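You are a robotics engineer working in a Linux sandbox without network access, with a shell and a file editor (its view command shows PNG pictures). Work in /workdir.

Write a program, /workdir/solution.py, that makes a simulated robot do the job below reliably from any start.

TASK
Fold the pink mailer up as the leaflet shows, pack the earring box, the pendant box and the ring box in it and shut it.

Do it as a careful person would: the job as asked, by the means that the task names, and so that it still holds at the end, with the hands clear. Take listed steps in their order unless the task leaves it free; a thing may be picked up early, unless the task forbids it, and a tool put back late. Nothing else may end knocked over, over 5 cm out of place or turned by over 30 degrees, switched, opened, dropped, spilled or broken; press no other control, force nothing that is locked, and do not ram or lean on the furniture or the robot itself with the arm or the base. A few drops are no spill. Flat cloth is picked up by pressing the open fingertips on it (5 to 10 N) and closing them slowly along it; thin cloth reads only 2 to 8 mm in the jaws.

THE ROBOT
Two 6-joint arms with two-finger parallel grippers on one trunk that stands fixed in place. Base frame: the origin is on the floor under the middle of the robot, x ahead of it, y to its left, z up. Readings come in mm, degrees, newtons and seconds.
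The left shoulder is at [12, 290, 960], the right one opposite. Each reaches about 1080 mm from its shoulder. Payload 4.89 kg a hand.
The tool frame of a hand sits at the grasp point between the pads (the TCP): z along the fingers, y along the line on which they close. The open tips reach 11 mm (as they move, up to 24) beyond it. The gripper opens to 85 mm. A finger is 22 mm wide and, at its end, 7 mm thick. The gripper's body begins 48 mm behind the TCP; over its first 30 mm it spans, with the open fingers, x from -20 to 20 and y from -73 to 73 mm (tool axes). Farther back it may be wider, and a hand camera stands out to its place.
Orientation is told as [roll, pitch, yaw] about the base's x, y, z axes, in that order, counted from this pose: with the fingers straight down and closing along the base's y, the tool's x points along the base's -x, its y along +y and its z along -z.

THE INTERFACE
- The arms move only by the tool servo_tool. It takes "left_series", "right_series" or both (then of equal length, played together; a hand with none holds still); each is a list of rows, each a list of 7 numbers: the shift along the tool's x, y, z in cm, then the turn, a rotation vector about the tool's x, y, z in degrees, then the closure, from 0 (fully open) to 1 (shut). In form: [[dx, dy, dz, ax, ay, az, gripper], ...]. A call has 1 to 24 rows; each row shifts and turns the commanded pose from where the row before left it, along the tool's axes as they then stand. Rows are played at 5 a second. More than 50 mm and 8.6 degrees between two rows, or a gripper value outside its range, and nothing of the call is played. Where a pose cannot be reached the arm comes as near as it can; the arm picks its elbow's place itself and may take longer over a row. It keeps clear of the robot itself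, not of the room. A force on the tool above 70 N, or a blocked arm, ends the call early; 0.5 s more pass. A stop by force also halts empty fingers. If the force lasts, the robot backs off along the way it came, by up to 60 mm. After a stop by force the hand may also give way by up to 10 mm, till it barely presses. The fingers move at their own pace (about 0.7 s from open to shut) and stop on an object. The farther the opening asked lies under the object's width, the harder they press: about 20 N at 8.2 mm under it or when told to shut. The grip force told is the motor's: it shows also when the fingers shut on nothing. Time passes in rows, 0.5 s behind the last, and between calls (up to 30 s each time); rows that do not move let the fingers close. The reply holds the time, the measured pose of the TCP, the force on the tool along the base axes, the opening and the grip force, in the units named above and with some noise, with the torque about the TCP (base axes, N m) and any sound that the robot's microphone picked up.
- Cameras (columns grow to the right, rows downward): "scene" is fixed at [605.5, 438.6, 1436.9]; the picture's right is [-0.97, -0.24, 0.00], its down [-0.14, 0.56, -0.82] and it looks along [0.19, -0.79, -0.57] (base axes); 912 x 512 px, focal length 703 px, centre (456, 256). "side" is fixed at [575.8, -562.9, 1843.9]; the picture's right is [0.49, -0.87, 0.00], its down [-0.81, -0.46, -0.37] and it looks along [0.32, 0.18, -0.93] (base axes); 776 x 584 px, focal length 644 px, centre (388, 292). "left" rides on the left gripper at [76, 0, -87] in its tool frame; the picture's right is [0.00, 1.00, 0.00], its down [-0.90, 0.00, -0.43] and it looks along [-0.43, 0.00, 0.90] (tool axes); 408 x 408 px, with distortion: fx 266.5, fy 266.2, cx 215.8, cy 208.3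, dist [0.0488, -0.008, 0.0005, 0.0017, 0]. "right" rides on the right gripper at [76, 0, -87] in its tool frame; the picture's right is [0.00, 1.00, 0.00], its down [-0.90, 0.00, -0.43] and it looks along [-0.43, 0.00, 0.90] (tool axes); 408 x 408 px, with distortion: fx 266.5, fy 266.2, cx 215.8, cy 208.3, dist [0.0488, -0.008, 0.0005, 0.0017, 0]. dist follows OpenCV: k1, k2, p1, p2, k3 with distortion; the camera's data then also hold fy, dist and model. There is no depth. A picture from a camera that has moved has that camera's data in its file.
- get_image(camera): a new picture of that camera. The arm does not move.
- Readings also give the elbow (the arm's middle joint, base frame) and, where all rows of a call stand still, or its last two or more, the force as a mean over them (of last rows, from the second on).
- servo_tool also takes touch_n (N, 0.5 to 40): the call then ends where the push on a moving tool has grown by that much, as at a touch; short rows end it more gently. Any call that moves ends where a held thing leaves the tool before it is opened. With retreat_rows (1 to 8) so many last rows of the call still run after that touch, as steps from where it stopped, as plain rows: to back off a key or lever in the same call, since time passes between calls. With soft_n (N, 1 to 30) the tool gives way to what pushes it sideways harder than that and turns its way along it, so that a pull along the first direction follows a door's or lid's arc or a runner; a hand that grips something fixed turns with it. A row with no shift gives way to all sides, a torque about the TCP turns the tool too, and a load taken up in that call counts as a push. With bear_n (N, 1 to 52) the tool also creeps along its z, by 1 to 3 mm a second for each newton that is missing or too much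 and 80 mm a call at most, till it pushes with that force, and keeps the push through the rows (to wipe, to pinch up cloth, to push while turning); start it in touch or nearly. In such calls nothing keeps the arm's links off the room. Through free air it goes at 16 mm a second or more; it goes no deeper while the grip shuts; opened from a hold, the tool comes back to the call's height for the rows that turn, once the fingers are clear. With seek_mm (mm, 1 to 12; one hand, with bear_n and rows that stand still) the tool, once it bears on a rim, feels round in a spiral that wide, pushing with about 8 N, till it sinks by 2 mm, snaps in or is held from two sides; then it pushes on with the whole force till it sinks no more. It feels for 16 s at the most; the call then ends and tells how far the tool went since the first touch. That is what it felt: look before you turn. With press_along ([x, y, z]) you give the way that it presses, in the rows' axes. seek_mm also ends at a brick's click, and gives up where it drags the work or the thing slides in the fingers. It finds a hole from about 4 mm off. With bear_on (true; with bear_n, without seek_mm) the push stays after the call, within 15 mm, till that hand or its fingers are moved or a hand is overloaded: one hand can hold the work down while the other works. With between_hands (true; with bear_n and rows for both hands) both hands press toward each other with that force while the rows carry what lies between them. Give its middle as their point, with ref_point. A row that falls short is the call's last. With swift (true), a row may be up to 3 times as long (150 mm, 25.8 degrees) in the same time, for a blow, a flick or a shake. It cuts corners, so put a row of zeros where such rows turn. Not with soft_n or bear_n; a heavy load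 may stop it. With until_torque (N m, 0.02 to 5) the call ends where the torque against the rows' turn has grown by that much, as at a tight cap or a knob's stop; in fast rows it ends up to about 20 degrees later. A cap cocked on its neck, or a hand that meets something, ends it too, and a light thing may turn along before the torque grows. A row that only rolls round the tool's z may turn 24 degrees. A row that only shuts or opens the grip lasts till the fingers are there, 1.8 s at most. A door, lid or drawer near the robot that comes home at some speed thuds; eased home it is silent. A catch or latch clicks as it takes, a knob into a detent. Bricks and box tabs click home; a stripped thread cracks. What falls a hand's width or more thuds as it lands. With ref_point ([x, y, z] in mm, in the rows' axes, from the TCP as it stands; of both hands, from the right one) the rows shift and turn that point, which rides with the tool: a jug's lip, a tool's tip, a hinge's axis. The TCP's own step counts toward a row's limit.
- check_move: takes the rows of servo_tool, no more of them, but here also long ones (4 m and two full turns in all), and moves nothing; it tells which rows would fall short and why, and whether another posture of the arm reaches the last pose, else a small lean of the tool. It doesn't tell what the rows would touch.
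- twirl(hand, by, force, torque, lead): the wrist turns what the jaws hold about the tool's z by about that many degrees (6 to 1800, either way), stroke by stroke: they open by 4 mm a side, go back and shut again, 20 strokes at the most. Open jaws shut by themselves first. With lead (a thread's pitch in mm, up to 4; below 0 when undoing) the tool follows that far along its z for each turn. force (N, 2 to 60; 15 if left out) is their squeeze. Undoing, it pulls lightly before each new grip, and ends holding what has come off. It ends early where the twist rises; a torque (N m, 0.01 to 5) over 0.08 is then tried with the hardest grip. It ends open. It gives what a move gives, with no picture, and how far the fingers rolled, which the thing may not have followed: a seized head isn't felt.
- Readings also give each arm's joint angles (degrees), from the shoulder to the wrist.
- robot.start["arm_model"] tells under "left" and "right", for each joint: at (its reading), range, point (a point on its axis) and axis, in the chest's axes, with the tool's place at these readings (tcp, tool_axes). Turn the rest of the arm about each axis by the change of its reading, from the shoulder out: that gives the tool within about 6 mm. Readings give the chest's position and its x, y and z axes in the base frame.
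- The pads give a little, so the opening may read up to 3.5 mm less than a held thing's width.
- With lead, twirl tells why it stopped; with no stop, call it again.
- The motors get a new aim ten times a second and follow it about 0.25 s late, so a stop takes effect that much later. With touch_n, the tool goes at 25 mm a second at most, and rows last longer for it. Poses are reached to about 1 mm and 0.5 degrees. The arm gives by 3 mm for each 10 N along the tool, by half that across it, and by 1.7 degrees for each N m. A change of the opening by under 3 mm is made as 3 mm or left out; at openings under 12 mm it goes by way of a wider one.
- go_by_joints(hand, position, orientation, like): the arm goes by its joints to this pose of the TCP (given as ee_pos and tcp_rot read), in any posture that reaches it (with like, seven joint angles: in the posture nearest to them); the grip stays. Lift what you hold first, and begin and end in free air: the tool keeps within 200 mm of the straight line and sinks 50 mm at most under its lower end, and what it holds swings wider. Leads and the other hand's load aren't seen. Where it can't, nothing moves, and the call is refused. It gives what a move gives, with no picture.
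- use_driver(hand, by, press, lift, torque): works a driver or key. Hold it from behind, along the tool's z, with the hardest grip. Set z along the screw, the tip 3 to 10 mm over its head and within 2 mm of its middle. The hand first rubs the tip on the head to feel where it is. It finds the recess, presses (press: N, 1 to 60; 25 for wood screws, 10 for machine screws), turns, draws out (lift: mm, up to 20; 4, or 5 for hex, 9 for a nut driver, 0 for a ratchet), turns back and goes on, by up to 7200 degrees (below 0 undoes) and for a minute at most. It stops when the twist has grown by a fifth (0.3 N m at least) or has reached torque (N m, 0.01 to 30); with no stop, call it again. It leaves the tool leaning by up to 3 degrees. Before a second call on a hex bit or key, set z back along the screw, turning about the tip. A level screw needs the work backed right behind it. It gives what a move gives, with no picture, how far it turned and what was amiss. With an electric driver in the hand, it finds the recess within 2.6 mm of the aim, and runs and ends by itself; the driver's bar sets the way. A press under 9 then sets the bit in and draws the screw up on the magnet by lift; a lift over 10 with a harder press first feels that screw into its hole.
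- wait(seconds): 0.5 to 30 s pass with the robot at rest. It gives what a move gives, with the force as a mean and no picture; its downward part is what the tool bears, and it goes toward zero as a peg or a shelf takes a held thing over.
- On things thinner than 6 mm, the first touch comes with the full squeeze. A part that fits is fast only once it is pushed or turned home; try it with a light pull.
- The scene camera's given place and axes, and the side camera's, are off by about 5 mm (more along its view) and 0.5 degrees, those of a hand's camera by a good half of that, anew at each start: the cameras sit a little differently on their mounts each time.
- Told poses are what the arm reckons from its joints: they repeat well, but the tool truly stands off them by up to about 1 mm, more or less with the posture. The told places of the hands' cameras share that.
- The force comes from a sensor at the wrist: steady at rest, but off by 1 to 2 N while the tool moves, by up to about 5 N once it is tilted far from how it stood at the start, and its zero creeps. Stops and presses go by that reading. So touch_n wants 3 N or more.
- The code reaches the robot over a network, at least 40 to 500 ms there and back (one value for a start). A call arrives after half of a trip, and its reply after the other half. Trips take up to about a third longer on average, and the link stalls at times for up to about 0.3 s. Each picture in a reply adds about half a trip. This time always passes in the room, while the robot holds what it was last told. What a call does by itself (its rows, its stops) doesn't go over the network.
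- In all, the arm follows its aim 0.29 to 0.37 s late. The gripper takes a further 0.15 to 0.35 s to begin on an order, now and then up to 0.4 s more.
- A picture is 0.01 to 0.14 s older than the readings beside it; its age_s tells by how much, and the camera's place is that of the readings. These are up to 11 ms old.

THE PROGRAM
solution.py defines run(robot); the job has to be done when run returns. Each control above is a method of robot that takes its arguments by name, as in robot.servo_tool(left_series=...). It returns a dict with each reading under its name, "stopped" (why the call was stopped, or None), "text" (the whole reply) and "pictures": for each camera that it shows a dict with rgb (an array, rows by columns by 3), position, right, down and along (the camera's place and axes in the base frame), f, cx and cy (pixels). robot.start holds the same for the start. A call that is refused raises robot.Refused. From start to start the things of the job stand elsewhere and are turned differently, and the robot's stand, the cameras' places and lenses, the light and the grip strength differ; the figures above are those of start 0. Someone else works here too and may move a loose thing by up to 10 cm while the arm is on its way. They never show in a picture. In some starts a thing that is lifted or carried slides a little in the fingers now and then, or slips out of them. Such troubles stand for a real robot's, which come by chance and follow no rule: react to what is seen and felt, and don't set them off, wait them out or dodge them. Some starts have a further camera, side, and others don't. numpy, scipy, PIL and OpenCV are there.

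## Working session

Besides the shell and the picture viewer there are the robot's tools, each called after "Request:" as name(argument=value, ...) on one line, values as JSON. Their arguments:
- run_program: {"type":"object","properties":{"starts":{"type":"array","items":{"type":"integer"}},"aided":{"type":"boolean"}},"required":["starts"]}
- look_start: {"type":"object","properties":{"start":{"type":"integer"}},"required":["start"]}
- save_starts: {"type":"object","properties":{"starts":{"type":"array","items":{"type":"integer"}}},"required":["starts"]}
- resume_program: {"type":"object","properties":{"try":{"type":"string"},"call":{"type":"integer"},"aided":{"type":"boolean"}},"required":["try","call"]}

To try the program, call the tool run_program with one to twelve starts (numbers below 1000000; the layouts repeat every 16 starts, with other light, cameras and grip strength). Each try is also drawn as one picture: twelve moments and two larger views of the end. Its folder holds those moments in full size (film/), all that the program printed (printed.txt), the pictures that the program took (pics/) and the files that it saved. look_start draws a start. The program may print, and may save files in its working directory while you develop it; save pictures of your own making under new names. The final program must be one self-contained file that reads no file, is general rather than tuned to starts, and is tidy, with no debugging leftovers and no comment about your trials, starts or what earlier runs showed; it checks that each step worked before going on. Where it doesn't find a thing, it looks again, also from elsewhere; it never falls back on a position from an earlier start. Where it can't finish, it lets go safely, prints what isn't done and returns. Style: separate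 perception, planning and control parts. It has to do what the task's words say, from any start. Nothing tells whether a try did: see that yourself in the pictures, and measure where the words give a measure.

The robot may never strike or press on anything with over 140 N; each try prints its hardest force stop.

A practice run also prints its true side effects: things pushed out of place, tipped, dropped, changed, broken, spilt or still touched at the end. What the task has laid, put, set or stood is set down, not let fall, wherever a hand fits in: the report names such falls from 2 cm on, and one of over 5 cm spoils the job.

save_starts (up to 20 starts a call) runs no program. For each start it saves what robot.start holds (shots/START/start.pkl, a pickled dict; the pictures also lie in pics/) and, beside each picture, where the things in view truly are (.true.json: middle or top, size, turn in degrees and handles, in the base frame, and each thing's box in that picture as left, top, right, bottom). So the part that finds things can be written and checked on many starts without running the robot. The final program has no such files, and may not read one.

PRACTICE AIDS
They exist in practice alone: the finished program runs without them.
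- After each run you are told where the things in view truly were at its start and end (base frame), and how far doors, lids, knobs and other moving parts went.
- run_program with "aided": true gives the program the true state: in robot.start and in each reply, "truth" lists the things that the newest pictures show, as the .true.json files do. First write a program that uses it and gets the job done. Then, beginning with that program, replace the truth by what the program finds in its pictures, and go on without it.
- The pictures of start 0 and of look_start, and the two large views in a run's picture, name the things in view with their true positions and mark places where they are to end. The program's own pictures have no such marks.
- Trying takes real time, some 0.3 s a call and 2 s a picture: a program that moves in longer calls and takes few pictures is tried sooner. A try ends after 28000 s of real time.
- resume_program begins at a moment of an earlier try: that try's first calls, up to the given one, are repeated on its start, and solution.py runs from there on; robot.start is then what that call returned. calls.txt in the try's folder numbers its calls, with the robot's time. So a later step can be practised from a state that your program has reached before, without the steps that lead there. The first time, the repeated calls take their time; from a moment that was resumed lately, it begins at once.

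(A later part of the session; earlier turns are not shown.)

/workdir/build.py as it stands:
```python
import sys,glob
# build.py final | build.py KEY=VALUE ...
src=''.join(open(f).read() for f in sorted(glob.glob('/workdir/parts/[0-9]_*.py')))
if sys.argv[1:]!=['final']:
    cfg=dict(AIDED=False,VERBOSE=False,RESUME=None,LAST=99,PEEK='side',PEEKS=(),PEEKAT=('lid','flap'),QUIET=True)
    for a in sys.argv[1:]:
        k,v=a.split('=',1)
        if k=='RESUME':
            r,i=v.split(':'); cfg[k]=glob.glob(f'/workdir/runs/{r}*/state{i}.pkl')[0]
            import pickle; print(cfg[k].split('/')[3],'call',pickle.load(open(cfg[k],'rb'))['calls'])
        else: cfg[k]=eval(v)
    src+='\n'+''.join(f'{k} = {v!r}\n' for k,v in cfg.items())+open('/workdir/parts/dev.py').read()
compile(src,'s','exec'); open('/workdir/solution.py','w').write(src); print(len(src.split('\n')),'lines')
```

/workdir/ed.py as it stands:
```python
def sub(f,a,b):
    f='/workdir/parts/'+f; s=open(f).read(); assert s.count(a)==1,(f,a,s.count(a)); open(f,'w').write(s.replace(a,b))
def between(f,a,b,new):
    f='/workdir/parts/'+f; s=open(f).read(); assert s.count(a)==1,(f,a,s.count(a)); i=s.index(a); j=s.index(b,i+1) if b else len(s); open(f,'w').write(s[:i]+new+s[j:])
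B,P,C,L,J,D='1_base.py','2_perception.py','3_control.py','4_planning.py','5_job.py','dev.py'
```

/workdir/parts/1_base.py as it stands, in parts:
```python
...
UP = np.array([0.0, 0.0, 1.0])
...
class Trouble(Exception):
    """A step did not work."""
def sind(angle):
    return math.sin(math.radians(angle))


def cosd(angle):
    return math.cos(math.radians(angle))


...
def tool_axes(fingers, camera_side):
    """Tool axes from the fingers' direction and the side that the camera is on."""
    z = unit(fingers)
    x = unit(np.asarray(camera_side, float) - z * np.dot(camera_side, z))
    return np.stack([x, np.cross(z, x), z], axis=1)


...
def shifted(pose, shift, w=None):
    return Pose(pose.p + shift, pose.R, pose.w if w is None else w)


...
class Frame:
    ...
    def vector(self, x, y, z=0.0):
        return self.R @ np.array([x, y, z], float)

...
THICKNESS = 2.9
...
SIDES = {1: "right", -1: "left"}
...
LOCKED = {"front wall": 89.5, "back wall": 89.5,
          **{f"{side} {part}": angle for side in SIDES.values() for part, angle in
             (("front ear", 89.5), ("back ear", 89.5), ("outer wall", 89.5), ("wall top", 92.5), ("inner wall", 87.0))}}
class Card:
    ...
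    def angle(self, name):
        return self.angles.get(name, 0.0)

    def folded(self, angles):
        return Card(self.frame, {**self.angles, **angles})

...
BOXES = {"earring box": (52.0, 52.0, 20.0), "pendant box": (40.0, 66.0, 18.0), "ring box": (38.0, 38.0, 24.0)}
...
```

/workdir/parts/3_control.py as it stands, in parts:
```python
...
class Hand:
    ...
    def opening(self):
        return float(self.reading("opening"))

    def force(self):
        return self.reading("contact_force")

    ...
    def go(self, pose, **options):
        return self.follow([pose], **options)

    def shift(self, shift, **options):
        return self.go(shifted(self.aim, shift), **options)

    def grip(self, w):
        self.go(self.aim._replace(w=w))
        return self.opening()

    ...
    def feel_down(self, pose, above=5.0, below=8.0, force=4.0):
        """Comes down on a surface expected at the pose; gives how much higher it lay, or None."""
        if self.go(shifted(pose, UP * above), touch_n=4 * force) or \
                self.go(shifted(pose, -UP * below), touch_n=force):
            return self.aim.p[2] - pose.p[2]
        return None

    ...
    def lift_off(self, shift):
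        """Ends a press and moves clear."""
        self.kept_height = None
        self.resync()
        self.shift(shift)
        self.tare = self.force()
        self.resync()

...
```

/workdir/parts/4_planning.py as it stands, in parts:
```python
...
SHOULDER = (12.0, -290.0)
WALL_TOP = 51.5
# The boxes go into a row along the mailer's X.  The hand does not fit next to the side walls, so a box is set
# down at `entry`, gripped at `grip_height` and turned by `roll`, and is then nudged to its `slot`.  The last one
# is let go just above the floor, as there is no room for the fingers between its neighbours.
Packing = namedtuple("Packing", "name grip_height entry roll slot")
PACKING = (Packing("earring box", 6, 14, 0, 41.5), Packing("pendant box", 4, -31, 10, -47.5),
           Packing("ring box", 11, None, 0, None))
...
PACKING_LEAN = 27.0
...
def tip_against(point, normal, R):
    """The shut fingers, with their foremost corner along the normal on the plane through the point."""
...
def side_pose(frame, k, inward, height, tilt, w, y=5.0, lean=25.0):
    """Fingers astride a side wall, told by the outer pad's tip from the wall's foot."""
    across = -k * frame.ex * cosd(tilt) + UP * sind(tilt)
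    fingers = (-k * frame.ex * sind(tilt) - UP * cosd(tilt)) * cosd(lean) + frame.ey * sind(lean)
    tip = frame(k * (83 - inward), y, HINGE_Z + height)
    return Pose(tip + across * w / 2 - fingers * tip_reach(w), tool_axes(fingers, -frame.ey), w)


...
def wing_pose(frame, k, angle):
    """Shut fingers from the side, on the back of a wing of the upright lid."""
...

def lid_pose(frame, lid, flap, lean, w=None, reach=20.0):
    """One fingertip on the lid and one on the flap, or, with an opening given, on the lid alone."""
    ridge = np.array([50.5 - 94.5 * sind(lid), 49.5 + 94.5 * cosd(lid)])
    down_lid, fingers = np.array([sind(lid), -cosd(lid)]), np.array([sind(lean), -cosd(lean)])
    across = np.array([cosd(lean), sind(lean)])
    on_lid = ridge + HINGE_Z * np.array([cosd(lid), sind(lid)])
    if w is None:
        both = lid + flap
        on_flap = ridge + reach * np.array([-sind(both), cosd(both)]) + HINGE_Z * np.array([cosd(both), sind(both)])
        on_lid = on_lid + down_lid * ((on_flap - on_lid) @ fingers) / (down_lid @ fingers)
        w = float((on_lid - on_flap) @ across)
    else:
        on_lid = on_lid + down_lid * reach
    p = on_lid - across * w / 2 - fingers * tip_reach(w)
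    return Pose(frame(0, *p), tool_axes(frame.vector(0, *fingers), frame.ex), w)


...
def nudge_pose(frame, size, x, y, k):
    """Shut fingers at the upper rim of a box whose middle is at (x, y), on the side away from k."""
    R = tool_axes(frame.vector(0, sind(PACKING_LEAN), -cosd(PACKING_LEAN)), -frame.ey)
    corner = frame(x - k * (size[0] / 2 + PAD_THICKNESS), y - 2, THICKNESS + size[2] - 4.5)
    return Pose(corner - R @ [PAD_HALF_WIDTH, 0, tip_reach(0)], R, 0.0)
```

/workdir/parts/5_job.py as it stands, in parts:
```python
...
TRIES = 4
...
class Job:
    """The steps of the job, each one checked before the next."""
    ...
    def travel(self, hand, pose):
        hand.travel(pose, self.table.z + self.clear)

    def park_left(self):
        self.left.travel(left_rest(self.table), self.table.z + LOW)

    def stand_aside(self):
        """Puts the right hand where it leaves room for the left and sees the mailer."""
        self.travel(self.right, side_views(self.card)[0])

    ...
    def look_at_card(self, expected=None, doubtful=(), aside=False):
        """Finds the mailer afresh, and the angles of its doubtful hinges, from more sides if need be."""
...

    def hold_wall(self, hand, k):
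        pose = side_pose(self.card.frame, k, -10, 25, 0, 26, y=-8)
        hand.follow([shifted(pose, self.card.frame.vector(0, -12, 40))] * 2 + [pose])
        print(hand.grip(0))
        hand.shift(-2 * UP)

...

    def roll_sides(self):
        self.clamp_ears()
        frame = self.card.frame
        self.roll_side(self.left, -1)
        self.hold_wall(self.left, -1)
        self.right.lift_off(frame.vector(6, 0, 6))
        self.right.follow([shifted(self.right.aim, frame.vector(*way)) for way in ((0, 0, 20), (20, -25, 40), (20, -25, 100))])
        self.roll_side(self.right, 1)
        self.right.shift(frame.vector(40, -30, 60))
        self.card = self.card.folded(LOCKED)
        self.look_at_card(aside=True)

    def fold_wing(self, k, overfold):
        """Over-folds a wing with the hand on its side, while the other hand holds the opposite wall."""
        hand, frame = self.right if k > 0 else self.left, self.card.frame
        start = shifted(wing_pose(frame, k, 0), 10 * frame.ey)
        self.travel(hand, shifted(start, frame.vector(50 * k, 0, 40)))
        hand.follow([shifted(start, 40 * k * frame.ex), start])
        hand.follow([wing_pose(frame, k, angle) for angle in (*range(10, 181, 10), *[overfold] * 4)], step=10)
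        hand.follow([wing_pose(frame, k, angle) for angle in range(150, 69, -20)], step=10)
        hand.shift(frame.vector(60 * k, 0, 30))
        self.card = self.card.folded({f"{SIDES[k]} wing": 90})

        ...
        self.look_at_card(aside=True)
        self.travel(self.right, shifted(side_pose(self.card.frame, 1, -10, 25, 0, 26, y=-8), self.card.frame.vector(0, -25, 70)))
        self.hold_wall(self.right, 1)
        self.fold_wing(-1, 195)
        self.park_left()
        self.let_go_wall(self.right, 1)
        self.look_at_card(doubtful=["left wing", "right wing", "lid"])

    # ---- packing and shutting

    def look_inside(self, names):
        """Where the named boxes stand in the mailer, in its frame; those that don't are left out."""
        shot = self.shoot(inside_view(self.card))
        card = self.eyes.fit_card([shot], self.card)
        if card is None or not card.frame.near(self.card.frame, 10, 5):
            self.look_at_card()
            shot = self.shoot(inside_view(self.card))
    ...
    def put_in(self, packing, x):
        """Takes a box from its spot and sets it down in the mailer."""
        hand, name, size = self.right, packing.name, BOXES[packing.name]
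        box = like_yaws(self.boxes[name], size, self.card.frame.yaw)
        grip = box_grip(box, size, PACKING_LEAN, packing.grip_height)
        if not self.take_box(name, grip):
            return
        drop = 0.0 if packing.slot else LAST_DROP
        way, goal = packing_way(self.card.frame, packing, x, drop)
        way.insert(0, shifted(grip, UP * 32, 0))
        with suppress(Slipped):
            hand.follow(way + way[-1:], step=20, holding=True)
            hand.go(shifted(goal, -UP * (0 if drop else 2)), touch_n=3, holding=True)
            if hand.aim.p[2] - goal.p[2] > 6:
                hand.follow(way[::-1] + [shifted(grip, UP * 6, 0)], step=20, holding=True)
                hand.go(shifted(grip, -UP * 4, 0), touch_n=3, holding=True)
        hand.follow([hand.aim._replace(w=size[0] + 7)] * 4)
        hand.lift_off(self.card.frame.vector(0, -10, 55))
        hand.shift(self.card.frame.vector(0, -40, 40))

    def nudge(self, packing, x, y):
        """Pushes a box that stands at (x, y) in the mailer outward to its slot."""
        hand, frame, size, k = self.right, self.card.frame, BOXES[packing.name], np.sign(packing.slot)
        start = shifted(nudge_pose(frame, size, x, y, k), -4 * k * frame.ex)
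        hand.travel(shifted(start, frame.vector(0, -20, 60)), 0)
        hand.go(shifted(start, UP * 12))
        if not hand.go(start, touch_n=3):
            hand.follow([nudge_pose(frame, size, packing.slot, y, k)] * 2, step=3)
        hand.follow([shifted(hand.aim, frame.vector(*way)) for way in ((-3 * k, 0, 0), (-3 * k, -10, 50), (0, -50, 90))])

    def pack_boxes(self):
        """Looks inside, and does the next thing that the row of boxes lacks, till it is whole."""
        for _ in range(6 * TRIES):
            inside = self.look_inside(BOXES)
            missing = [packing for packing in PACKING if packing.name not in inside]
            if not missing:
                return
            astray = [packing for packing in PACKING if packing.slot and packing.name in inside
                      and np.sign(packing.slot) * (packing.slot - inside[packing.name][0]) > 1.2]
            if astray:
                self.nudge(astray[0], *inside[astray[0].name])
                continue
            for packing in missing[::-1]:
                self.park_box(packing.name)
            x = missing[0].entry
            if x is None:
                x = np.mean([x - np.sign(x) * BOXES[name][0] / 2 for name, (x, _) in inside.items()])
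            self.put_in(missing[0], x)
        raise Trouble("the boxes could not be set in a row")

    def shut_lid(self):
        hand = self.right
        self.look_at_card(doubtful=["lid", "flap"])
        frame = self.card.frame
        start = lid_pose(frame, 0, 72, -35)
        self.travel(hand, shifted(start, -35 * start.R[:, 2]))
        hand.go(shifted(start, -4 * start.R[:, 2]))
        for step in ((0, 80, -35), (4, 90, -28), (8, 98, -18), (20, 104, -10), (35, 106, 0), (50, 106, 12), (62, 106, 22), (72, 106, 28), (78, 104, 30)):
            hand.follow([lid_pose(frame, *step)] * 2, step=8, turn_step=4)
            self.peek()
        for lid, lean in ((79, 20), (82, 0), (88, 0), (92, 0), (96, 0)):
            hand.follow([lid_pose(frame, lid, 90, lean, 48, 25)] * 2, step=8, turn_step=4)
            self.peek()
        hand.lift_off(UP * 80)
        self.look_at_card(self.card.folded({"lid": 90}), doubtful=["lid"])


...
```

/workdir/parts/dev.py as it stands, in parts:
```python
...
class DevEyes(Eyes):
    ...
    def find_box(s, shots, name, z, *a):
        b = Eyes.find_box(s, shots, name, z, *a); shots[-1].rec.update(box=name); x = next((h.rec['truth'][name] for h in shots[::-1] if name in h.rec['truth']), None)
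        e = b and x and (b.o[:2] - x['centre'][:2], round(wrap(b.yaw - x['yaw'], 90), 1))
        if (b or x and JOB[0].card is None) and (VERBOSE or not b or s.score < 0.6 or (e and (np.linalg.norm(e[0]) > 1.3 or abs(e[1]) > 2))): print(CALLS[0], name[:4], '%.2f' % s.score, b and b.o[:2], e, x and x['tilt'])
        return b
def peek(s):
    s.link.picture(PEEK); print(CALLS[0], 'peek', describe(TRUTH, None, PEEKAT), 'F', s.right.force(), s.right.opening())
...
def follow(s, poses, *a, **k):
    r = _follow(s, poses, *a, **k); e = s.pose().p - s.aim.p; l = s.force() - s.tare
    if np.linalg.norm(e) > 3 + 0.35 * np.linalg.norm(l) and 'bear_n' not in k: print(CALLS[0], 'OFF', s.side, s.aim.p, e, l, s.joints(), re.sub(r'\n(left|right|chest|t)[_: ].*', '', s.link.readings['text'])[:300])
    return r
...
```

```bash
cd /workdir; python3 - <<'E'
from ed import *
sub(L,'Packing("earring box", 6, 14, 0, 41.5), Packing("pendant box", 4, -31, 10, -47.5)','Packing("earring box", 6, 11, 0, 41.5), Packing("pendant box", 7, -33, 10, -47.5)')
sub(J,'w=size[0] + 7)','w=size[0] + 6)')
between(J,'    def hold_wall(self','    def roll_sides','''    def hand_at(self, k):
        return self.right if k > 0 else self.left

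    def hold_wall(self, k):
        """Pinches a rolled side wall with the hand on its side; tells whether it has it."""
        hand, frame = self.hand_at(k), self.card.frame
        pose = side_pose(frame, k, -10, 25, 0, 26, y=-8)
        above = shifted(pose, frame.vector(0, -12, 40))
        hand.travel(above, 0 if np.linalg.norm(hand.aim.p - above.p) < 80 else self.table.z + self.clear)
        if hand.go(pose, touch_n=8) or abs(hand.grip(0) - WALL_READS) > 1.5:
            return False
        hand.shift(-2 * UP)
        return True

    def let_go_wall(self, k):
        hand = self.hand_at(k)
        hand.follow([hand.aim._replace(w=26)] * 3)
        hand.lift_off(self.card.frame.vector(0, -20, 60))
        hand.shift(self.card.frame.vector(70 * k, -20, 40))

''')
sub(J,'self.hold_wall(self.left, -1)','self.hold_wall(-1)')
sub(L,'WALL_TOP = 51.5\n','WALL_TOP = 51.5\nWALL_READS = 9.4  # the opening on a rolled side wall\n')
between(J,'    def fold_wing(self','    # ---- packing','''    def fold_wing(self, k):
        """Over-folds a wing, further each time, till it rests square enough to pass inside its wall."""
        hand, wing, overfold = self.hand_at(k), f"{SIDES[k]} wing", 198
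        for _ in range(TRIES):
            frame = self.card.frame
            self.stand_aside()
            if self.hold_wall(-k):
                approach, push, retreat = wing_way(frame, k, overfold)
                self.travel(hand, approach[0])
                hand.follow(approach[1:])
                hand.follow(push, step=10)
                hand.follow(retreat, step=10)
                self.card, overfold = self.card.folded({wing: 90}), overfold + 3
            if k > 0:
                self.stand_aside()
                self.let_go_wall(-1)
            self.park_left()
            if k < 0:
                self.let_go_wall(1)
            self.look_at_card(doubtful=[wing])
            if self.card.angle(wing) > 88.5:
                return
        raise Trouble(f"the {wing} does not stay folded")

    def fold_wings(self):
        if self.left.opening() < 12 and self.left.aim.p[1] < 0:
            self.card = self.card.folded(LOCKED)
            self.let_go_wall(-1)
            self.park_left()
            self.look_at_card()
        self.fold_wing(1)
        self.fold_wing(-1)

''')
sub(L,'def lid_pose(','''def wing_way(frame, k, overfold):
    """Approach, push and retreat of the shut fingers that fold a wing."""
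    start = shifted(wing_pose(frame, k, 0), 10 * frame.ey)
    approach = [shifted(start, frame.vector(50 * k, 0, 40)), shifted(start, frame.vector(40 * k, 0)), start]
    push = [wing_pose(frame, k, angle) for angle in (*range(10, 191, 10), *[overfold] * 5)]
    retreat = [wing_pose(frame, k, angle) for angle in range(170, 69, -20)]
    return approach, push, retreat + [shifted(retreat[-1], frame.vector(60 * k, 0, 30))]


def lid_pose(''')
sub(D,"np.linalg.norm(e[0]) > 1.3","np.linalg.norm(e[0]) > 2.5")
E
python3 build.py RESUME=053:7 LAST=8
```

```text
053_start0 call 256
1781 lines
```

Request:
resume_program(try="053_start0", call=256, aided=true)

```text
start 0: the program ran to its end; ended at 975 s after 237 calls; force stops 0; side effects: none; picture: runs/057_start0/film.png
truly, at the start (base frame, mm): pink mailer middle [824.0, -364.0, 741.0], turned -86.0 degrees; earring box middle [960.0, -184.0, 750.0], turned 140.0 degrees; pink mailer inside top [828.0, -364.0, 743.0], turned -86.0 degrees; pendant box middle [887.0, -96.0, 749.0], turned 177.0 degrees; ring box middle [795.0, -104.0, 752.0], turned 12.0 degrees; polish jar middle [755.0, 15.0, 760.0], turned -90.0 degrees; cleaner bottle middle [755.0, -42.0, 773.0], turned -90.0 degrees; pink mailer front wall middle [751.0, -370.0, 741.0], turned to 0.0 degrees (shut 90.0, open 0.0); pink mailer right front ear middle [760.0, -470.0, 741.0], turned to -0.0 degrees (shut 90.0, open 0.0); pink mailer left front ear middle [744.0, -269.0, 741.0], turned to -0.0 degrees (shut 90.0, open 0.0); wax stick middle [813.0, 15.0, 763.0], turned -90.0 degrees; ear back tin middle [817.0, -42.0, 760.0], turned -90.0 degrees; dusting brush middle [865.0, 15.0, 772.0], turned -90.0 degrees; pink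 mailer right outer wall middle [832.0, -472.0, 741.0], turned to -0.0 degrees (shut 90.0, open 0.0); pink mailer left outer wall middle [815.0, -257.0, 741.0], turned to -0.0 degrees (shut 90.0, open 0.0); pink mailer right wall top middle [834.0, -499.0, 741.0], turned to -0.0 degrees (shut 90.0, open 0.0)
truly, at the end (base frame, mm): pink mailer middle [707.0, -339.0, 741.0], turned -91.0 degrees; earring box middle [709.0, -381.0, 753.0], turned 179.0 degrees; pink mailer inside top [711.0, -339.0, 743.0], turned -91.0 degrees; pendant box middle [709.0, -293.0, 752.0], turned 89.0 degrees; ring box middle [787.0, -743.0, 752.0], turned 1.0 degrees; pink mailer tuck flap middle [741.0, -340.0, 893.0], turned to 67.5 degrees (shut 90.0, open 0.0); pink mailer left lid wing middle [742.0, -269.0, 838.0], turned to 92.7 degrees (shut 90.0, open 0.0); pink mailer front wall middle [658.0, -339.0, 765.0], turned to 89.7 degrees (shut 90.0, open 0.0); pink mailer lid middle [758.0, -340.0, 837.0], turned to -1.3 degrees (shut 90.0, open 0.0); pink mailer left wall top middle [708.0, -259.0, 789.0], turned to 91.2 degrees (shut 90.0, open 0.0); pink mailer left front ear middle [680.0, -259.0, 764.0], turned to 89.4 degrees (shut 90.0, open 0.0); pink mailer right lid wing middle [740.0, -411.0, 838.0], turned to 93.8 degrees (shut 90.0, open 0.0); pink mailer left inner wall middle [708.0, -263.0, 766.0], turned to 87.9 degrees (shut 90.0, open 0.0); pink mailer left outer wall middle [708.0, -256.0, 766.0], turned to 89.4 degrees (shut 90.0, open 0.0); pink mailer right wall top middle [706.0, -420.0, 789.0], turned to 92.5 degrees (shut 90.0, open 0.0); pink mailer back wall middle [756.0, -340.0, 766.0], turned to 89.4 degrees (shut 90.0, open 0.0)
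truly, parts that move: pink mailer front wall turns from 90 (shut) to 0 (open) degrees: 0 at the start, 0 to 89.7 on the way, 89.7 at the end; pink mailer right front ear turns from 90 (shut) to 0 (open) degrees: -0 at the start, -0 to -0 on the way, -0 at the end; pink mailer left front ear turns from 90 (shut) to 0 (open) degrees: -0 at the start, -0 to 89.8 on the way, 89.4 at the end; pink mailer right outer wall turns from 90 (shut) to 0 (open) degrees: -0 at the start, -0 to 90.4 on the way, 89.4 at the end; pink mailer left outer wall turns from 90 (shut) to 0 (open) degrees: -0 at the start, -0 to 90.4 on the way, 89.4 at the end; pink mailer right wall top turns from 90 (shut) to 0 (open) degrees: -0 at the start, -0 to 94.6 on the way, 92.5 at the end; pink mailer left wall top turns from 90 (shut) to 0 (open) degrees: 93.9 at the start, 91.2 to 93.9 on the way, 91.2 at the end; pink mailer left inner wall turns from 90 (shut) to 0 (open) degrees: 86.7 at the start, 86.7 to 88 on the way, 87.9 at the end
 -339.] -91.0 t0 err [1.6 1. ] 0.5  | earr [42.   2.7 13. ] 0 t0 | pend [-32.    1.4  12. ] 1 t0
355 card 0.96 [ 707. -339.] -91.0 t0 err [1.8 1.1] 0.5  | earr [42.   2.7 13. ] 0 t0 | pend [-45.    1.2  12. ] 1 t0
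362 card 0.95 [ 707. -339.] -91.0 t0 err [1.9 1.1] 0.5  | earr [42.   2.7 13. ] 0 t0 | pend [-46.    1.2  12. ] 0 t0
369 card 0.95 [ 707. -339.] -91.0 t0 err [1.5 1. ] 0.4  | earr [42.   2.7 13. ] 0 t0 | pend [-46.    1.2  12. ] 0 t0
376 card 0.96 [ 707. -339.] -91.0 t0 err [1.5 1. ] 0.3  | earr [42.   2.7 13. ] 0 t0 | pend [-46.    1.2  12. ] 0 t0
383 card 0.96 [ 707. -339.] -91.0 t0 err [1.7 1. ] 0.5  | earr [42.   2.7 13. ] 0 t0 | pend [-46.    1.2  12. ] 0 t0
390 card 0.94 [ 707. -339.] -91.0 t0 err [1.6 1. ] 0.5  | earr [42.   2.7 13. ] 0 t0 | pend [-46.    1.2  12. ] 0 t0
397 card 0.97 [ 707. -339.] -91.0 t0 err [1.8 1.2] 0.5  | earr [42.   2.7 13. ] 0 t0 | pend [-46.    1.2  12. ] 0 t0
404 card 0.96 [ 707. -339.] -91.0 t0 err [1.4 1.1] 0.4  | earr [42.   2.7 13. ] 0 t0 | pend [-46.    1.2  12. ] 0 t0
411 card 0.95 [ 707. -339.] -91.0 t0 err [1.7 1.1] 0.5  | earr [42.   2.7 13. ] 0 t0 | pend [-46.    1.2  12. ] 0 t0
418 card 0.94 [ 707. -339.] -91.0 t0 err [1.7 1.2] 0.5  | earr [42.   2.7 13. ] 0 t0 | pend [-46.    1.2  12. ] 0 t0
425 card 0.96 [ 707. -339.] -91.0 t0 err [1.8 1.1] 0.5  | earr [42.   2.7 13. ] 0 t0 | pend [-46.    1.2  12. ] 0 t0
432 card 0.94 [ 707. -339.] -91.0 t0 err [1.7 1. ] 0.5  | earr [42.   2.7 13. ] 0 t0 | pend [-46.    1.2  12. ] 0 t0
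439 card 0.95 [ 707. -339.] -91.0 t0 err [1.8 1. ] 0.5  | earr [42.   2.7 13. ] 0 t0 | pend [-46.    1.2  12. ] 0 t0
446 card 0.96 [ 707. -339.] -91.0 t0 err [1.7 1. ] 0.4  | earr [42.   2.7 13. ] 0 t0 | pend [-46.    1.2  12. ] 0 t0
453 card 0.96 [ 707. -339.] -91.0 t0 err [1.7 0.9] 0.5  | earr [42.   2.7 13. ] 0 t0 | pend [-46.    1.2  12. ] 0 t0
460 card 0.94 [ 707. -339.] -91.0 t0 err [1.8 1.4] 0.5  | earr [42.   2.7 13. ] 0 t0 | pend [-46.    1.2  12. ] 0 t0
467 card 0.95 [ 707. -339.] -91.0 t0 err [1.7 1.4] 0.5  | earr [42.   2.7 13. ] 0 t0 | pend [-46.    1.2  12. ] 0 t0
474 card 0.95 [ 707. -339.] -91.0 t0 err [1.6 1. ] 0.5  | earr [42.   2.7 13. ] 0 t0 | pend [-46.    1.2  12. ] 0 t0
481 card 0.93 [ 707. -339.] -91.0 t0 err [1.8 1.2] 0.5  | earr [42.   2.7 13. ] 0 t0 | pend [-46.    1.2  12. ] 0 t0
488 card 0.93 [ 707. -339.] -91.0 t0 err [2.2 1. ] 0.4  | earr [42.   2.7 13. ] 0 t0 | pend [-46.    1.2  12. ] 0 t0
493 TROUBLE the boxes could not be set in a row ['pack_boxes']
```

```bash
cd /workdir; head -12 runs/057*/printed.txt | cut -c1-150; python3 - <<'E'
from ed import *
sub(L,'11, 0, 41.5)','11, 0, 41.2)'); sub(L,'10, -47.5)','10, -47.2)')
sub(J,'overfold = self.hand_at(k), f"{SIDES[k]} wing", 198','overfold = self.hand_at(k), f"{SIDES[k]} wing", 197')
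sub(J,'''    def nudge(self, packing, x, y):
        """Pushes a box that stands at (x, y) in the mailer outward to its slot."""
        hand, frame, size, k = self.right, self.card.frame, BOXES[packing.name], np.sign(packing.slot)
''','''    def nudge(self, name, x, y, goal):
        """Pushes a box that stands at (x, y) in the mailer along its X to the goal."""
        hand, frame, size, k = self.right, self.card.frame, BOXES[name], np.sign(goal)
''')
sub(J,'nudge_pose(frame, size, packing.slot, y, k)','nudge_pose(frame, size, goal, y, k)')
sub(J,'''        for _ in range(6 * TRIES):
            inside = self.look_inside(BOXES)
''','''        goals = {}
        for _ in range(5 * TRIES):
            inside = self.look_inside(BOXES)
''')
sub(J,'''[0]) > 1.2]
            if astray:
                self.nudge(astray[0], *inside[astray[0].name])
''','''[0]) > 0.9]
            if astray:
                name, slot, (x, y) = astray[0].name, astray[0].slot, inside[astray[0].name]
                again = name in goals and abs(slot - x) < 5
                goals[name] = goals[name] + slot - x if again else slot - np.sign(slot)
                self.nudge(name, x, y, goals[name])
''')
E
python3 build.py RESUME=057:8 LAST=8
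```

```text
== 7 folding the wings call 256 
264 card 0.82 [ 705. -337.] -91.0 t0 err [1.1 0.7] 0.4 
285 card 0.87 [ 706. -339.] -90.0 t0 err [0.9 0.4] -0.4 rw=94(94)
305 card 0.86 [ 707. -339.] -91.0 t0 err [1.2 0.3] 0.2 lw=93(94)
== 8 packing the boxes call 305 
307 card 0.94 [ 707. -339.] -91.0 t0 err [1.6 0.6] 0.4 
325 card 0.96 [ 707. -339.] -91.0 t0 err [1.8 1.2] 0.5  | earr [10.   2.2 13. ] 0 t0
332 card 0.97 [ 707. -339.] -91.0 t0 err [1.9 1.2] 0.5  | earr [42.   2.7 13. ] 0 t0
348 card 0.96 [ 707. -339.] -91.0 t0 err [1.6 1. ] 0.5  | earr [42.   2.7 13. ] 0 t0 | pend [-32.    1.4  12. ] 1 t0
355 card 0.96 [ 707. -339.] -91.0 t0 err [1.8 1.1] 0.5  | earr [42.   2.7 13. ] 0 t0 | pend [-45.    1.2  12. ] 1 t0
362 card 0.95 [ 707. -339.] -91.0 t0 err [1.9 1.1] 0.5  | earr [42.   2.7 13. ] 0 t0 | pend [-46.    1.2  12. ] 0 t0
369 card 0.95 [ 707. -339.] -91.0 t0 err [1.5 1. ] 0.4  | earr [42.   2.7 13. ] 0 t0 | pend [-46.    1.2  12. ] 0 t0
057_start0 call 305
1785 lines
```

Request:
resume_program(try="057_start0", call=305, aided=true)

```text
start 0: the program ran to its end; ended at 855 s after 94 calls; force stops 0; side effects: none; picture: runs/058_start0/film.png
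truly, at the start (base frame, mm): pink mailer middle [824.0, -364.0, 741.0], turned -86.0 degrees; earring box middle [960.0, -184.0, 750.0], turned 140.0 degrees; pink mailer inside top [828.0, -364.0, 743.0], turned -86.0 degrees; pendant box middle [887.0, -96.0, 749.0], turned 177.0 degrees; ring box middle [795.0, -104.0, 752.0], turned 12.0 degrees; polish jar middle [755.0, 15.0, 760.0], turned -90.0 degrees; cleaner bottle middle [755.0, -42.0, 773.0], turned -90.0 degrees; pink mailer front wall middle [751.0, -370.0, 741.0], turned to 0.0 degrees (shut 90.0, open 0.0); pink mailer right front ear middle [760.0, -470.0, 741.0], turned to -0.0 degrees (shut 90.0, open 0.0); pink mailer left front ear middle [744.0, -269.0, 741.0], turned to -0.0 degrees (shut 90.0, open 0.0); wax stick middle [813.0, 15.0, 763.0], turned -90.0 degrees; ear back tin middle [817.0, -42.0, 760.0], turned -90.0 degrees; dusting brush middle [865.0, 15.0, 772.0], turned -90.0 degrees; pink mailer right outer wall middle [832.0, -472.0, 741.0], turned to -0.0 degrees (shut 90.0, open 0.0); pink mailer left outer wall middle [815.0, -257.0, 741.0], turned to -0.0 degrees (shut 90.0, open 0.0); pink mailer right wall top middle [834.0, -499.0, 741.0], turned to -0.0 degrees (shut 90.0, open 0.0)
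truly, at the end (base frame, mm): pink mailer middle [707.0, -339.0, 741.0], turned -91.0 degrees; earring box middle [709.0, -381.0, 753.0], turned 179.0 degrees; pink mailer inside top [711.0, -340.0, 743.0], turned -91.0 degrees; pendant box middle [709.0, -291.0, 752.0], turned 90.0 degrees; ring box middle [710.0, -334.0, 755.0], turned 0.0 degrees; pink mailer tuck flap middle [741.0, -340.0, 893.0], turned to 67.5 degrees (shut 90.0, open 0.0); pink mailer lid middle [758.0, -340.0, 837.0], turned to -1.3 degrees (shut 90.0, open 0.0); pink mailer right lid wing middle [740.0, -411.0, 838.0], turned to 93.8 degrees (shut 90.0, open 0.0); pink mailer left lid wing middle [742.0, -269.0, 838.0], turned to 92.7 degrees (shut 90.0, open 0.0); pink mailer front wall middle [658.0, -339.0, 765.0], turned to 89.7 degrees (shut 90.0, open 0.0); pink mailer right wall top middle [706.0, -420.0, 789.0], turned to 92.5 degrees (shut 90.0, open 0.0); pink mailer left wall top middle [708.0, -259.0, 789.0], turned to 91.2 degrees (shut 90.0, open 0.0); pink mailer left front ear middle [680.0, -259.0, 764.0], turned to 89.4 degrees (shut 90.0, open 0.0); pink mailer right inner wall middle [706.0, -416.0, 766.0], turned to 86.6 degrees (shut 90.0, open 0.0); pink mailer left inner wall middle [708.0, -263.0, 766.0], turned to 87.9 degrees (shut 90.0, open 0.0); pink mailer back wall middle [756.0, -340.0, 766.0], turned to 89.4 degrees (shut 90.0, open 0.0)
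truly, parts that move: pink mailer front wall turns from 90 (shut) to 0 (open) degrees: 0 at the start, 0 to 89.7 on the way, 89.7 at the end; pink mailer right front ear turns from 90 (shut) to 0 (open) degrees: -0 at the start, -0 to -0 on the way, -0 at the end; pink mailer left front ear turns from 90 (shut) to 0 (open) degrees: -0 at the start, -0 to 89.8 on the way, 89.4 at the end; pink mailer right outer wall turns from 90 (shut) to 0 (open) degrees: -0 at the start, -0 to 90.4 on the way, 89.4 at the end; pink mailer left outer wall turns from 90 (shut) to 0 (open) degrees: -0 at the start, -0 to 90.4 on the way, 89.4 at the end; pink mailer right wall top turns from 90 (shut) to 0 (open) degrees: -0 at the start, -0 to 94.6 on the way, 92.5 at the end; pink mailer left wall top turns from 90 (shut) to 0 (open) degrees: 93.9 at the start, 91.2 to 93.9 on the way, 91.2 at the end; pink mailer left inner wall turns from 90 (shut) to 0 (open) degrees: 86.7 at the start, 86.7 to 88 on the way, 87.9 at the end
== 8 packing the boxes call 305 
307 card 0.94 [ 707. -339.] -91.0 t0 err [1.5 0.5] 0.5 
325 card 0.96 [ 707. -339.] -91.0 t0 err [1.8 0.7] 0.5  | earr [11.   2.2 13. ] 0 t0
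332 card 0.95 [ 707. -339.] -91.0 t0 err [1.5 0.6] 0.5  | earr [39.   2.7 13. ] 1 t0
339 card 0.95 [ 707. -339.] -91.0 t0 err [1.7 1.1] 0.5  | earr [42.   2.7 13. ] 0 t0
355 card 0.95 [ 707. -339.] -91.0 t0 err [2.  1.1] 0.5  | earr [42.   2.7 13. ] 0 t0 | pend [-31.    0.5  12. ] 0 t0
362 card 0.92 [ 707. -339.] -91.0 t0 err [1.7 1.2] 0.4  | earr [42.   2.7 13. ] 0 t0 | pend [-44.    1.2  12. ] 0 t0
369 card 0.96 [ 707. -339.] -91.0 t0 err [1.7 1.2] 0.4  | earr [42.   2.7 13. ] 0 t0 | pend [-48.    1.2  12. ] 1 t0
373 ring 0.89 [ 838.5 -761.5] (array([-9.5,  2.5]), -1.0) 0
375 card 0.96 [ 707. -339.] -91.0 t0 err [2.  1.4] 0.5  | earr [42.   2.7 13. ] 0 t0 | pend [-48.    1.2  12. ] 1 t0
399 card 0.96 [ 707. -339.] -91.0 t0 err [1.9 1.1] 0.5  | earr [42.   2.7 13. ] 0 t0 | pend [-48.    1.2  12. ] 1 t0 | ring [-5.1  2.9 15. ] 1 t0
399 ring 0.87 [ 709.5 -336.5] (array([-0.5, -2.5]), 0.0) 0
```

```bash
cd /workdir; python3 build.py RESUME=058:9
```

```text
058_start0 call 399
1785 lines
```

Request:
resume_program(try="058_start0", call=399, aided=true)

```text
start 0: the program ran to its end; ended at 860 s after 4 calls; force stops 0; side effects: none; picture: runs/059_start0/film.png
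truly, at the start (base frame, mm): pink mailer middle [824.0, -364.0, 741.0], turned -86.0 degrees; earring box middle [960.0, -184.0, 750.0], turned 140.0 degrees; pink mailer inside top [828.0, -364.0, 743.0], turned -86.0 degrees; pendant box middle [887.0, -96.0, 749.0], turned 177.0 degrees; ring box middle [795.0, -104.0, 752.0], turned 12.0 degrees; polish jar middle [755.0, 15.0, 760.0], turned -90.0 degrees; cleaner bottle middle [755.0, -42.0, 773.0], turned -90.0 degrees; pink mailer front wall middle [751.0, -370.0, 741.0], turned to 0.0 degrees (shut 90.0, open 0.0); pink mailer right front ear middle [760.0, -470.0, 741.0], turned to -0.0 degrees (shut 90.0, open 0.0); pink mailer left front ear middle [744.0, -269.0, 741.0], turned to -0.0 degrees (shut 90.0, open 0.0); wax stick middle [813.0, 15.0, 763.0], turned -90.0 degrees; ear back tin middle [817.0, -42.0, 760.0], turned -90.0 degrees; dusting brush middle [865.0, 15.0, 772.0], turned -90.0 degrees; pink mailer right outer wall middle [832.0, -472.0, 741.0], turned to -0.0 degrees (shut 90.0, open 0.0); pink mailer left outer wall middle [815.0, -257.0, 741.0], turned to -0.0 degrees (shut 90.0, open 0.0); pink mailer right wall top middle [834.0, -499.0, 741.0], turned to -0.0 degrees (shut 90.0, open 0.0)
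truly, at the end (base frame, mm): pink mailer middle [707.0, -339.0, 741.0], turned -91.0 degrees; earring box middle [709.0, -381.0, 753.0], turned 179.0 degrees; pink mailer inside top [711.0, -340.0, 743.0], turned -91.0 degrees; pendant box middle [709.0, -291.0, 752.0], turned 90.0 degrees; ring box middle [710.0, -334.0, 755.0], turned 0.0 degrees; pink mailer tuck flap middle [741.0, -340.0, 893.0], turned to 67.5 degrees (shut 90.0, open 0.0); pink mailer right lid wing middle [740.0, -411.0, 838.0], turned to 93.8 degrees (shut 90.0, open 0.0); pink mailer right wall top middle [706.0, -420.0, 789.0], turned to 92.5 degrees (shut 90.0, open 0.0); pink mailer lid middle [758.0, -340.0, 837.0], turned to -1.3 degrees (shut 90.0, open 0.0); pink mailer right outer wall middle [706.0, -423.0, 766.0], turned to 89.4 degrees (shut 90.0, open 0.0); pink mailer right inner wall middle [706.0, -416.0, 766.0], turned to 86.6 degrees (shut 90.0, open 0.0); pink mailer right back ear middle [734.0, -420.0, 764.0], turned to 89.4 degrees (shut 90.0, open 0.0); pink mailer front wall middle [658.0, -339.0, 765.0], turned to 89.7 degrees (shut 90.0, open 0.0); pink mailer left lid wing middle [742.0, -269.0, 838.0], turned to 92.7 degrees (shut 90.0, open 0.0); pink mailer back wall middle [756.0, -340.0, 766.0], turned to 89.4 degrees (shut 90.0, open 0.0); pink mailer left wall top middle [708.0, -259.0, 789.0], turned to 91.2 degrees (shut 90.0, open 0.0)
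truly, parts that move: pink mailer front wall turns from 90 (shut) to 0 (open) degrees: 0 at the start, 0 to 89.7 on the way, 89.7 at the end; pink mailer right front ear turns from 90 (shut) to 0 (open) degrees: -0 at the start, -0 to -0 on the way, -0 at the end; pink mailer left front ear turns from 90 (shut) to 0 (open) degrees: -0 at the start, -0 to -0 on the way, -0 at the end; pink mailer right outer wall turns from 90 (shut) to 0 (open) degrees: -0 at the start, -0 to 89.4 on the way, 89.4 at the end; pink mailer left outer wall turns from 90 (shut) to 0 (open) degrees: -0 at the start, -0 to 89.4 on the way, 89.4 at the end; pink mailer right wall top turns from 90 (shut) to 0 (open) degrees: -0 at the start, -0 to 92.6 on the way, 92.5 at the end; pink mailer tuck flap turns from 90 (shut) to 0 (open) degrees: 67.5 at the start, 67.5 to 67.5 on the way, 67.5 at the end; pink mailer right lid wing turns from 90 (shut) to 0 (open) degrees: 93.8 at the start, 93.8 to 93.8 on the way, 93.8 at the end
== 9 shutting the lid call 399 
403 card 0.87 [ 707. -339.] -91.0 t0 err [1.3 0.4] 0.2 flap=68(70) lid=-1(-2) | earr [42.   2.7 13. ] 0 t0 | pend [-48.    1.2  12. ] 1 t0 | ring [-5.1  2.9 15. ] 1 t0
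403 TROUBLE the right hand cannot reach [ 783. -341.  989.] ['shut_lid', 'travel', 'travel', 'follow', 'follow', 'check']
```

```bash
cd /workdir; python3 - <<'E'
from ed import *
sub(L,'w=None, reach=20.0','w=None, reach=27.0')
between(J,'        start = lid_pose(frame, 0, 72, -35)','        hand.lift_off(UP * 80)','''        start = lid_pose(frame, 0, 68, 0)
        self.travel(hand, shifted(start, 25 * UP))
        hand.go(shifted(start, 4 * UP))
        for step in ((4, 76, 0), (20, 78, 0), (30, 82, 0), (38, 92, 0), (45, 102, 6), (52, 107, 15), (60, 107, 23), (66, 107, 29), (71, 105, 31)):
            hand.follow([lid_pose(frame, *step)] * 2, step=8, turn_step=4)
            self.peek()
        for lid, lean in ((72, 28), (78, 10), (84, 0), (90, 0), (94, 0), (97, 0)):
            hand.follow([lid_pose(frame, lid, 90, lean, 52, 25)] * 2, step=8, turn_step=4)
            self.peek()
''')
E
python3 build.py RESUME=058:9 "PEEK='side'" "PEEKAT=('lid','flap','left wing','right wing')"; sed -i 's/    for n in BOXES:\n        if n in T and np.abs/XX/' parts/dev.py
```

```text
058_start0 call 399
1785 lines
```

Request:
resume_program(try="058_start0", call=399, aided=true)

```text
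start 0: the program ran to its end; ended at 902 s after 44 calls; force stops 0; side effects: none; picture: runs/060_start0/film.png
truly, at the start (base frame, mm): pink mailer middle [824.0, -364.0, 741.0], turned -86.0 degrees; earring box middle [960.0, -184.0, 750.0], turned 140.0 degrees; pink mailer inside top [828.0, -364.0, 743.0], turned -86.0 degrees; pendant box middle [887.0, -96.0, 749.0], turned 177.0 degrees; ring box middle [795.0, -104.0, 752.0], turned 12.0 degrees; polish jar middle [755.0, 15.0, 760.0], turned -90.0 degrees; cleaner bottle middle [755.0, -42.0, 773.0], turned -90.0 degrees; pink mailer front wall middle [751.0, -370.0, 741.0], turned to 0.0 degrees (shut 90.0, open 0.0); pink mailer right front ear middle [760.0, -470.0, 741.0], turned to -0.0 degrees (shut 90.0, open 0.0); pink mailer left front ear middle [744.0, -269.0, 741.0], turned to -0.0 degrees (shut 90.0, open 0.0); wax stick middle [813.0, 15.0, 763.0], turned -90.0 degrees; ear back tin middle [817.0, -42.0, 760.0], turned -90.0 degrees; dusting brush middle [865.0, 15.0, 772.0], turned -90.0 degrees; pink mailer right outer wall middle [832.0, -472.0, 741.0], turned to -0.0 degrees (shut 90.0, open 0.0); pink mailer left outer wall middle [815.0, -257.0, 741.0], turned to -0.0 degrees (shut 90.0, open 0.0); pink mailer right wall top middle [834.0, -499.0, 741.0], turned to -0.0 degrees (shut 90.0, open 0.0)
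truly, at the end (base frame, mm): pink mailer middle [670.0, -339.0, 741.0], turned -90.0 degrees; earring box middle [673.0, -381.0, 753.0], turned 180.0 degrees; pendant box middle [671.0, -289.0, 752.0], turned 90.0 degrees; ring box middle [674.0, -334.0, 755.0], turned 1.0 degrees; pink mailer right lid wing middle [672.0, -410.0, 812.0], turned to 93.9 degrees (shut 90.0, open 0.0); pink mailer tuck flap middle [633.0, -339.0, 849.0], turned to 68.8 degrees (shut 90.0, open 0.0); pink mailer right wall top middle [670.0, -419.0, 789.0], turned to 92.4 degrees (shut 90.0, open 0.0); pink mailer lid middle [685.0, -339.0, 823.0], turned to 43.7 degrees (shut 90.0, open 0.0); pink mailer right outer wall middle [670.0, -422.0, 766.0], turned to 89.4 degrees (shut 90.0, open 0.0); pink mailer front wall middle [621.0, -339.0, 765.0], turned to 89.5 degrees (shut 90.0, open 0.0); pink mailer back wall middle [718.0, -339.0, 766.0], turned to 90.8 degrees (shut 90.0, open 0.0); pink mailer left lid wing middle [672.0, -268.0, 812.0], turned to 92.6 degrees (shut 90.0, open 0.0); pink mailer left wall top middle [670.0, -259.0, 789.0], turned to 91.1 degrees (shut 90.0, open 0.0); pink mailer left outer wall middle [670.0, -255.0, 766.0], turned to 89.4 degrees (shut 90.0, open 0.0); polish jar middle [755.0, 15.0, 760.0], turned -90.0 degrees; cleaner bottle middle [755.0, -42.0, 773.0], turned -90.0 degrees
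truly, parts that move: pink mailer front wall turns from 90 (shut) to 0 (open) degrees: 0 at the start, 0 to 90.3 on the way, 89.5 at the end; pink mailer right front ear turns from 90 (shut) to 0 (open) degrees: -0 at the start, -0 to -0 on the way, -0 at the end; pink mailer left front ear turns from 90 (shut) to 0 (open) degrees: -0 at the start, -0 to -0 on the way, -0 at the end; pink mailer right outer wall turns from 90 (shut) to 0 (open) degrees: -0 at the start, -0 to 89.4 on the way, 89.4 at the end; pink mailer left outer wall turns from 90 (shut) to 0 (open) degrees: -0 at the start, -0 to 89.4 on the way, 89.4 at the end; pink mailer right wall top turns from 90 (shut) to 0 (open) degrees: -0 at the start, -0 to 92.5 on the way, 92.4 at the end; pink mailer tuck flap turns from 90 (shut) to 0 (open) degrees: 67.5 at the start, 67.5 to 108.8 on the way, 68.8 at the end; pink mailer lid turns from 90 (shut) to 0 (open) degrees: -1.3 at the start, -1.3 to 74.7 on the way, 43.7 at the end
. ] 1 t0 | ring [-5.1  2.9 15. ] 1 t0 F [-0.1 -0.4  5.9] 37.5
  414 r [ 690.7 -340.   858.9] F [ 1.1 -0.5  1.2] o 37.2 stopped in row 3 (right hand): the held thing left the tool; the comma 
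416 peek [ 705. -340.] -91.0 t0 flap=108 lw=93 lid=39 rw=94 | earr [42.   2.7 13. ] 0 t0 | pend [-49.    1.1  12. ] 1 t0 | ring [-5.1  2.9 15. ] 1 t0 F [ 0.4 -0.4  2.3] 37.2
  417 r [ 683.2 -340.   849.9] F [1.5 0.  1.7] o 37.2 stopped in row 4 (right hand): the held thing left the tool; the comma 
419 peek [ 707. -340.] -91.0 t0 flap=109 lw=93 lid=46 rw=94 | earr [42.   2.7 13. ] 0 t0 | pend [-49.    0.1  12. ] 1 t0 | ring [-5.1  2.9 15. ] 1 t0 F [-0.3 -0.8  4. ] 37.2
421 peek [ 708. -340.] -91.0 t0 flap=108 lw=93 lid=55 rw=94 | earr [43.   2.8 13. ] 0 t0 | pend [-50.    0.1  12. ] 1 t0 | ring [-5.1  2.9 15. ] 1 t0 F [ 0.4 -1.3  3.5] 36.7
423 peek [ 709. -340.] -91.0 t0 flap=107 lw=93 lid=62 rw=94 | earr [43.   2.8 13. ] 0 t0 | pend [-50.    0.1  12. ] 1 t0 | ring [-5.1  2.9 15. ] 1 t0 F [1.7 0.5 2.4] 36.7
425 peek [ 710. -340.] -91.0 t0 flap=104 lw=93 lid=68 rw=94 | earr [43.   2.8 13. ] 0 t0 | pend [-50.    0.1  12. ] 1 t0 | ring [-5.1  2.9 15. ] 1 t0 F [0.1 0.1 3. ] 36.7
427 peek [ 706. -340.] -91.0 t0 flap=103 lw=93 lid=68 rw=94 | earr [43.   2.8 13. ] 0 t0 | pend [-50.    0.1  12. ] 0 t0 | ring [-5.   1.9 15. ] 1 t0 F [ 1.8 -0.3  2.4] 53.2
429 peek [ 705. -340.] -91.0 t0 flap=101 lw=93 lid=74 rw=94 | earr [43.   2.8 13. ] 0 t0 | pend [-50.    0.1  12. ] 0 t0 | ring [-5.1  2.9 15. ] 1 t0 F [ 1.7 -0.9  3.8] 53.2
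431 peek [ 705. -340.] -91.0 t0 flap=101 lw=93 lid=75 rw=94 | earr [43.   2.8 13. ] 0 t0 | pend [-50.    0.1  12. ] 0 t0 | ring [-5.1  2.9 15. ] 1 t0 F [ 2.8  0.  11.8] 55.2
433 peek [ 686. -339.] -91.0 t0 flap=101 lw=93 lid=74 rw=95 | earr [43.   2.8 13. ] 0 t0 | pend [-50.    0.1  12. ] 0 t0 | ring [-5.1  2.9 15. ] 1 t0 F [3.2 0.4 5.2] 58.5
435 peek [ 684. -339.] -91.0 t0 flap=103 lw=93 lid=74 rw=96 | earr [43.   2.8 13. ] 0 t0 | pend [-50.    1.1  12. ] 0 t0 | ring [-5.1  2.9 15. ] 1 t0 F [ 2.8 -1.   8.6] 58.8
437 peek [ 684. -339.] -91.0 t0 flap=103 lw=93 lid=74 rw=96 | earr [43.   2.8 13. ] 0 t0 | pend [-50.    1.1  12. ] 0 t0 | ring [-5.1  2.9 15. ] 1 t0 F [ 0.9 -1.5 14.2] 59.9
  438 r [ 662.4 -339.1  881.5] F [-0.3  0.4 -0.4] o 52.1 stopped in row 2 (right hand): the held thing left the tool; the comma 
443 card 0.91 [ 670. -339.] -90.0 t0 err [ 1.2 -0. ] 0.4 lid=44(44) | earr [42.  3. 13.] 0 t0 | pend [-50.   1.  12.] 0 t0 | ring [-5.  4. 15.] 1 t0
```

```bash
cd /workdir; cat > parts/6_exp.py <<'E'

def _exp(self):
    hand = self.right
    for name, goal in (("earring box", 38), ("pendant box", -44)):
        inside = self.look_inside(BOXES); print(inside)
        x, y = inside[name]; frame = self.card.frame; k = np.sign(x)
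        R = tool_axes(frame.vector(0, sind(PACKING_LEAN), -cosd(PACKING_LEAN)), -frame.ey)
        pose = tip_against(frame(x - 6 * k, y - 2, THICKNESS + BOXES[name][2]), -UP, R)
        hand.travel(shifted(pose, frame.vector(0, -20, 60)), 0)
        hand.go(shifted(pose, 12 * UP))
        print(hand.feel_down(pose, force=3), hand.force())
        hand.follow([shifted(hand.aim, -0.7 * UP)] * 2); print(hand.force())
        hand.follow([shifted(hand.aim, frame.vector(goal - x - k, 0))] * 3, step=1); print(hand.force())
        hand.lift_off(frame.vector(0, -10, 50)); hand.shift(frame.vector(0, -40, 40))
    print(self.look_inside(BOXES))
Job.shut_lid = _exp
E
python3 build.py RESUME=058:9
```

```text
058_start0 call 399
1801 lines
```

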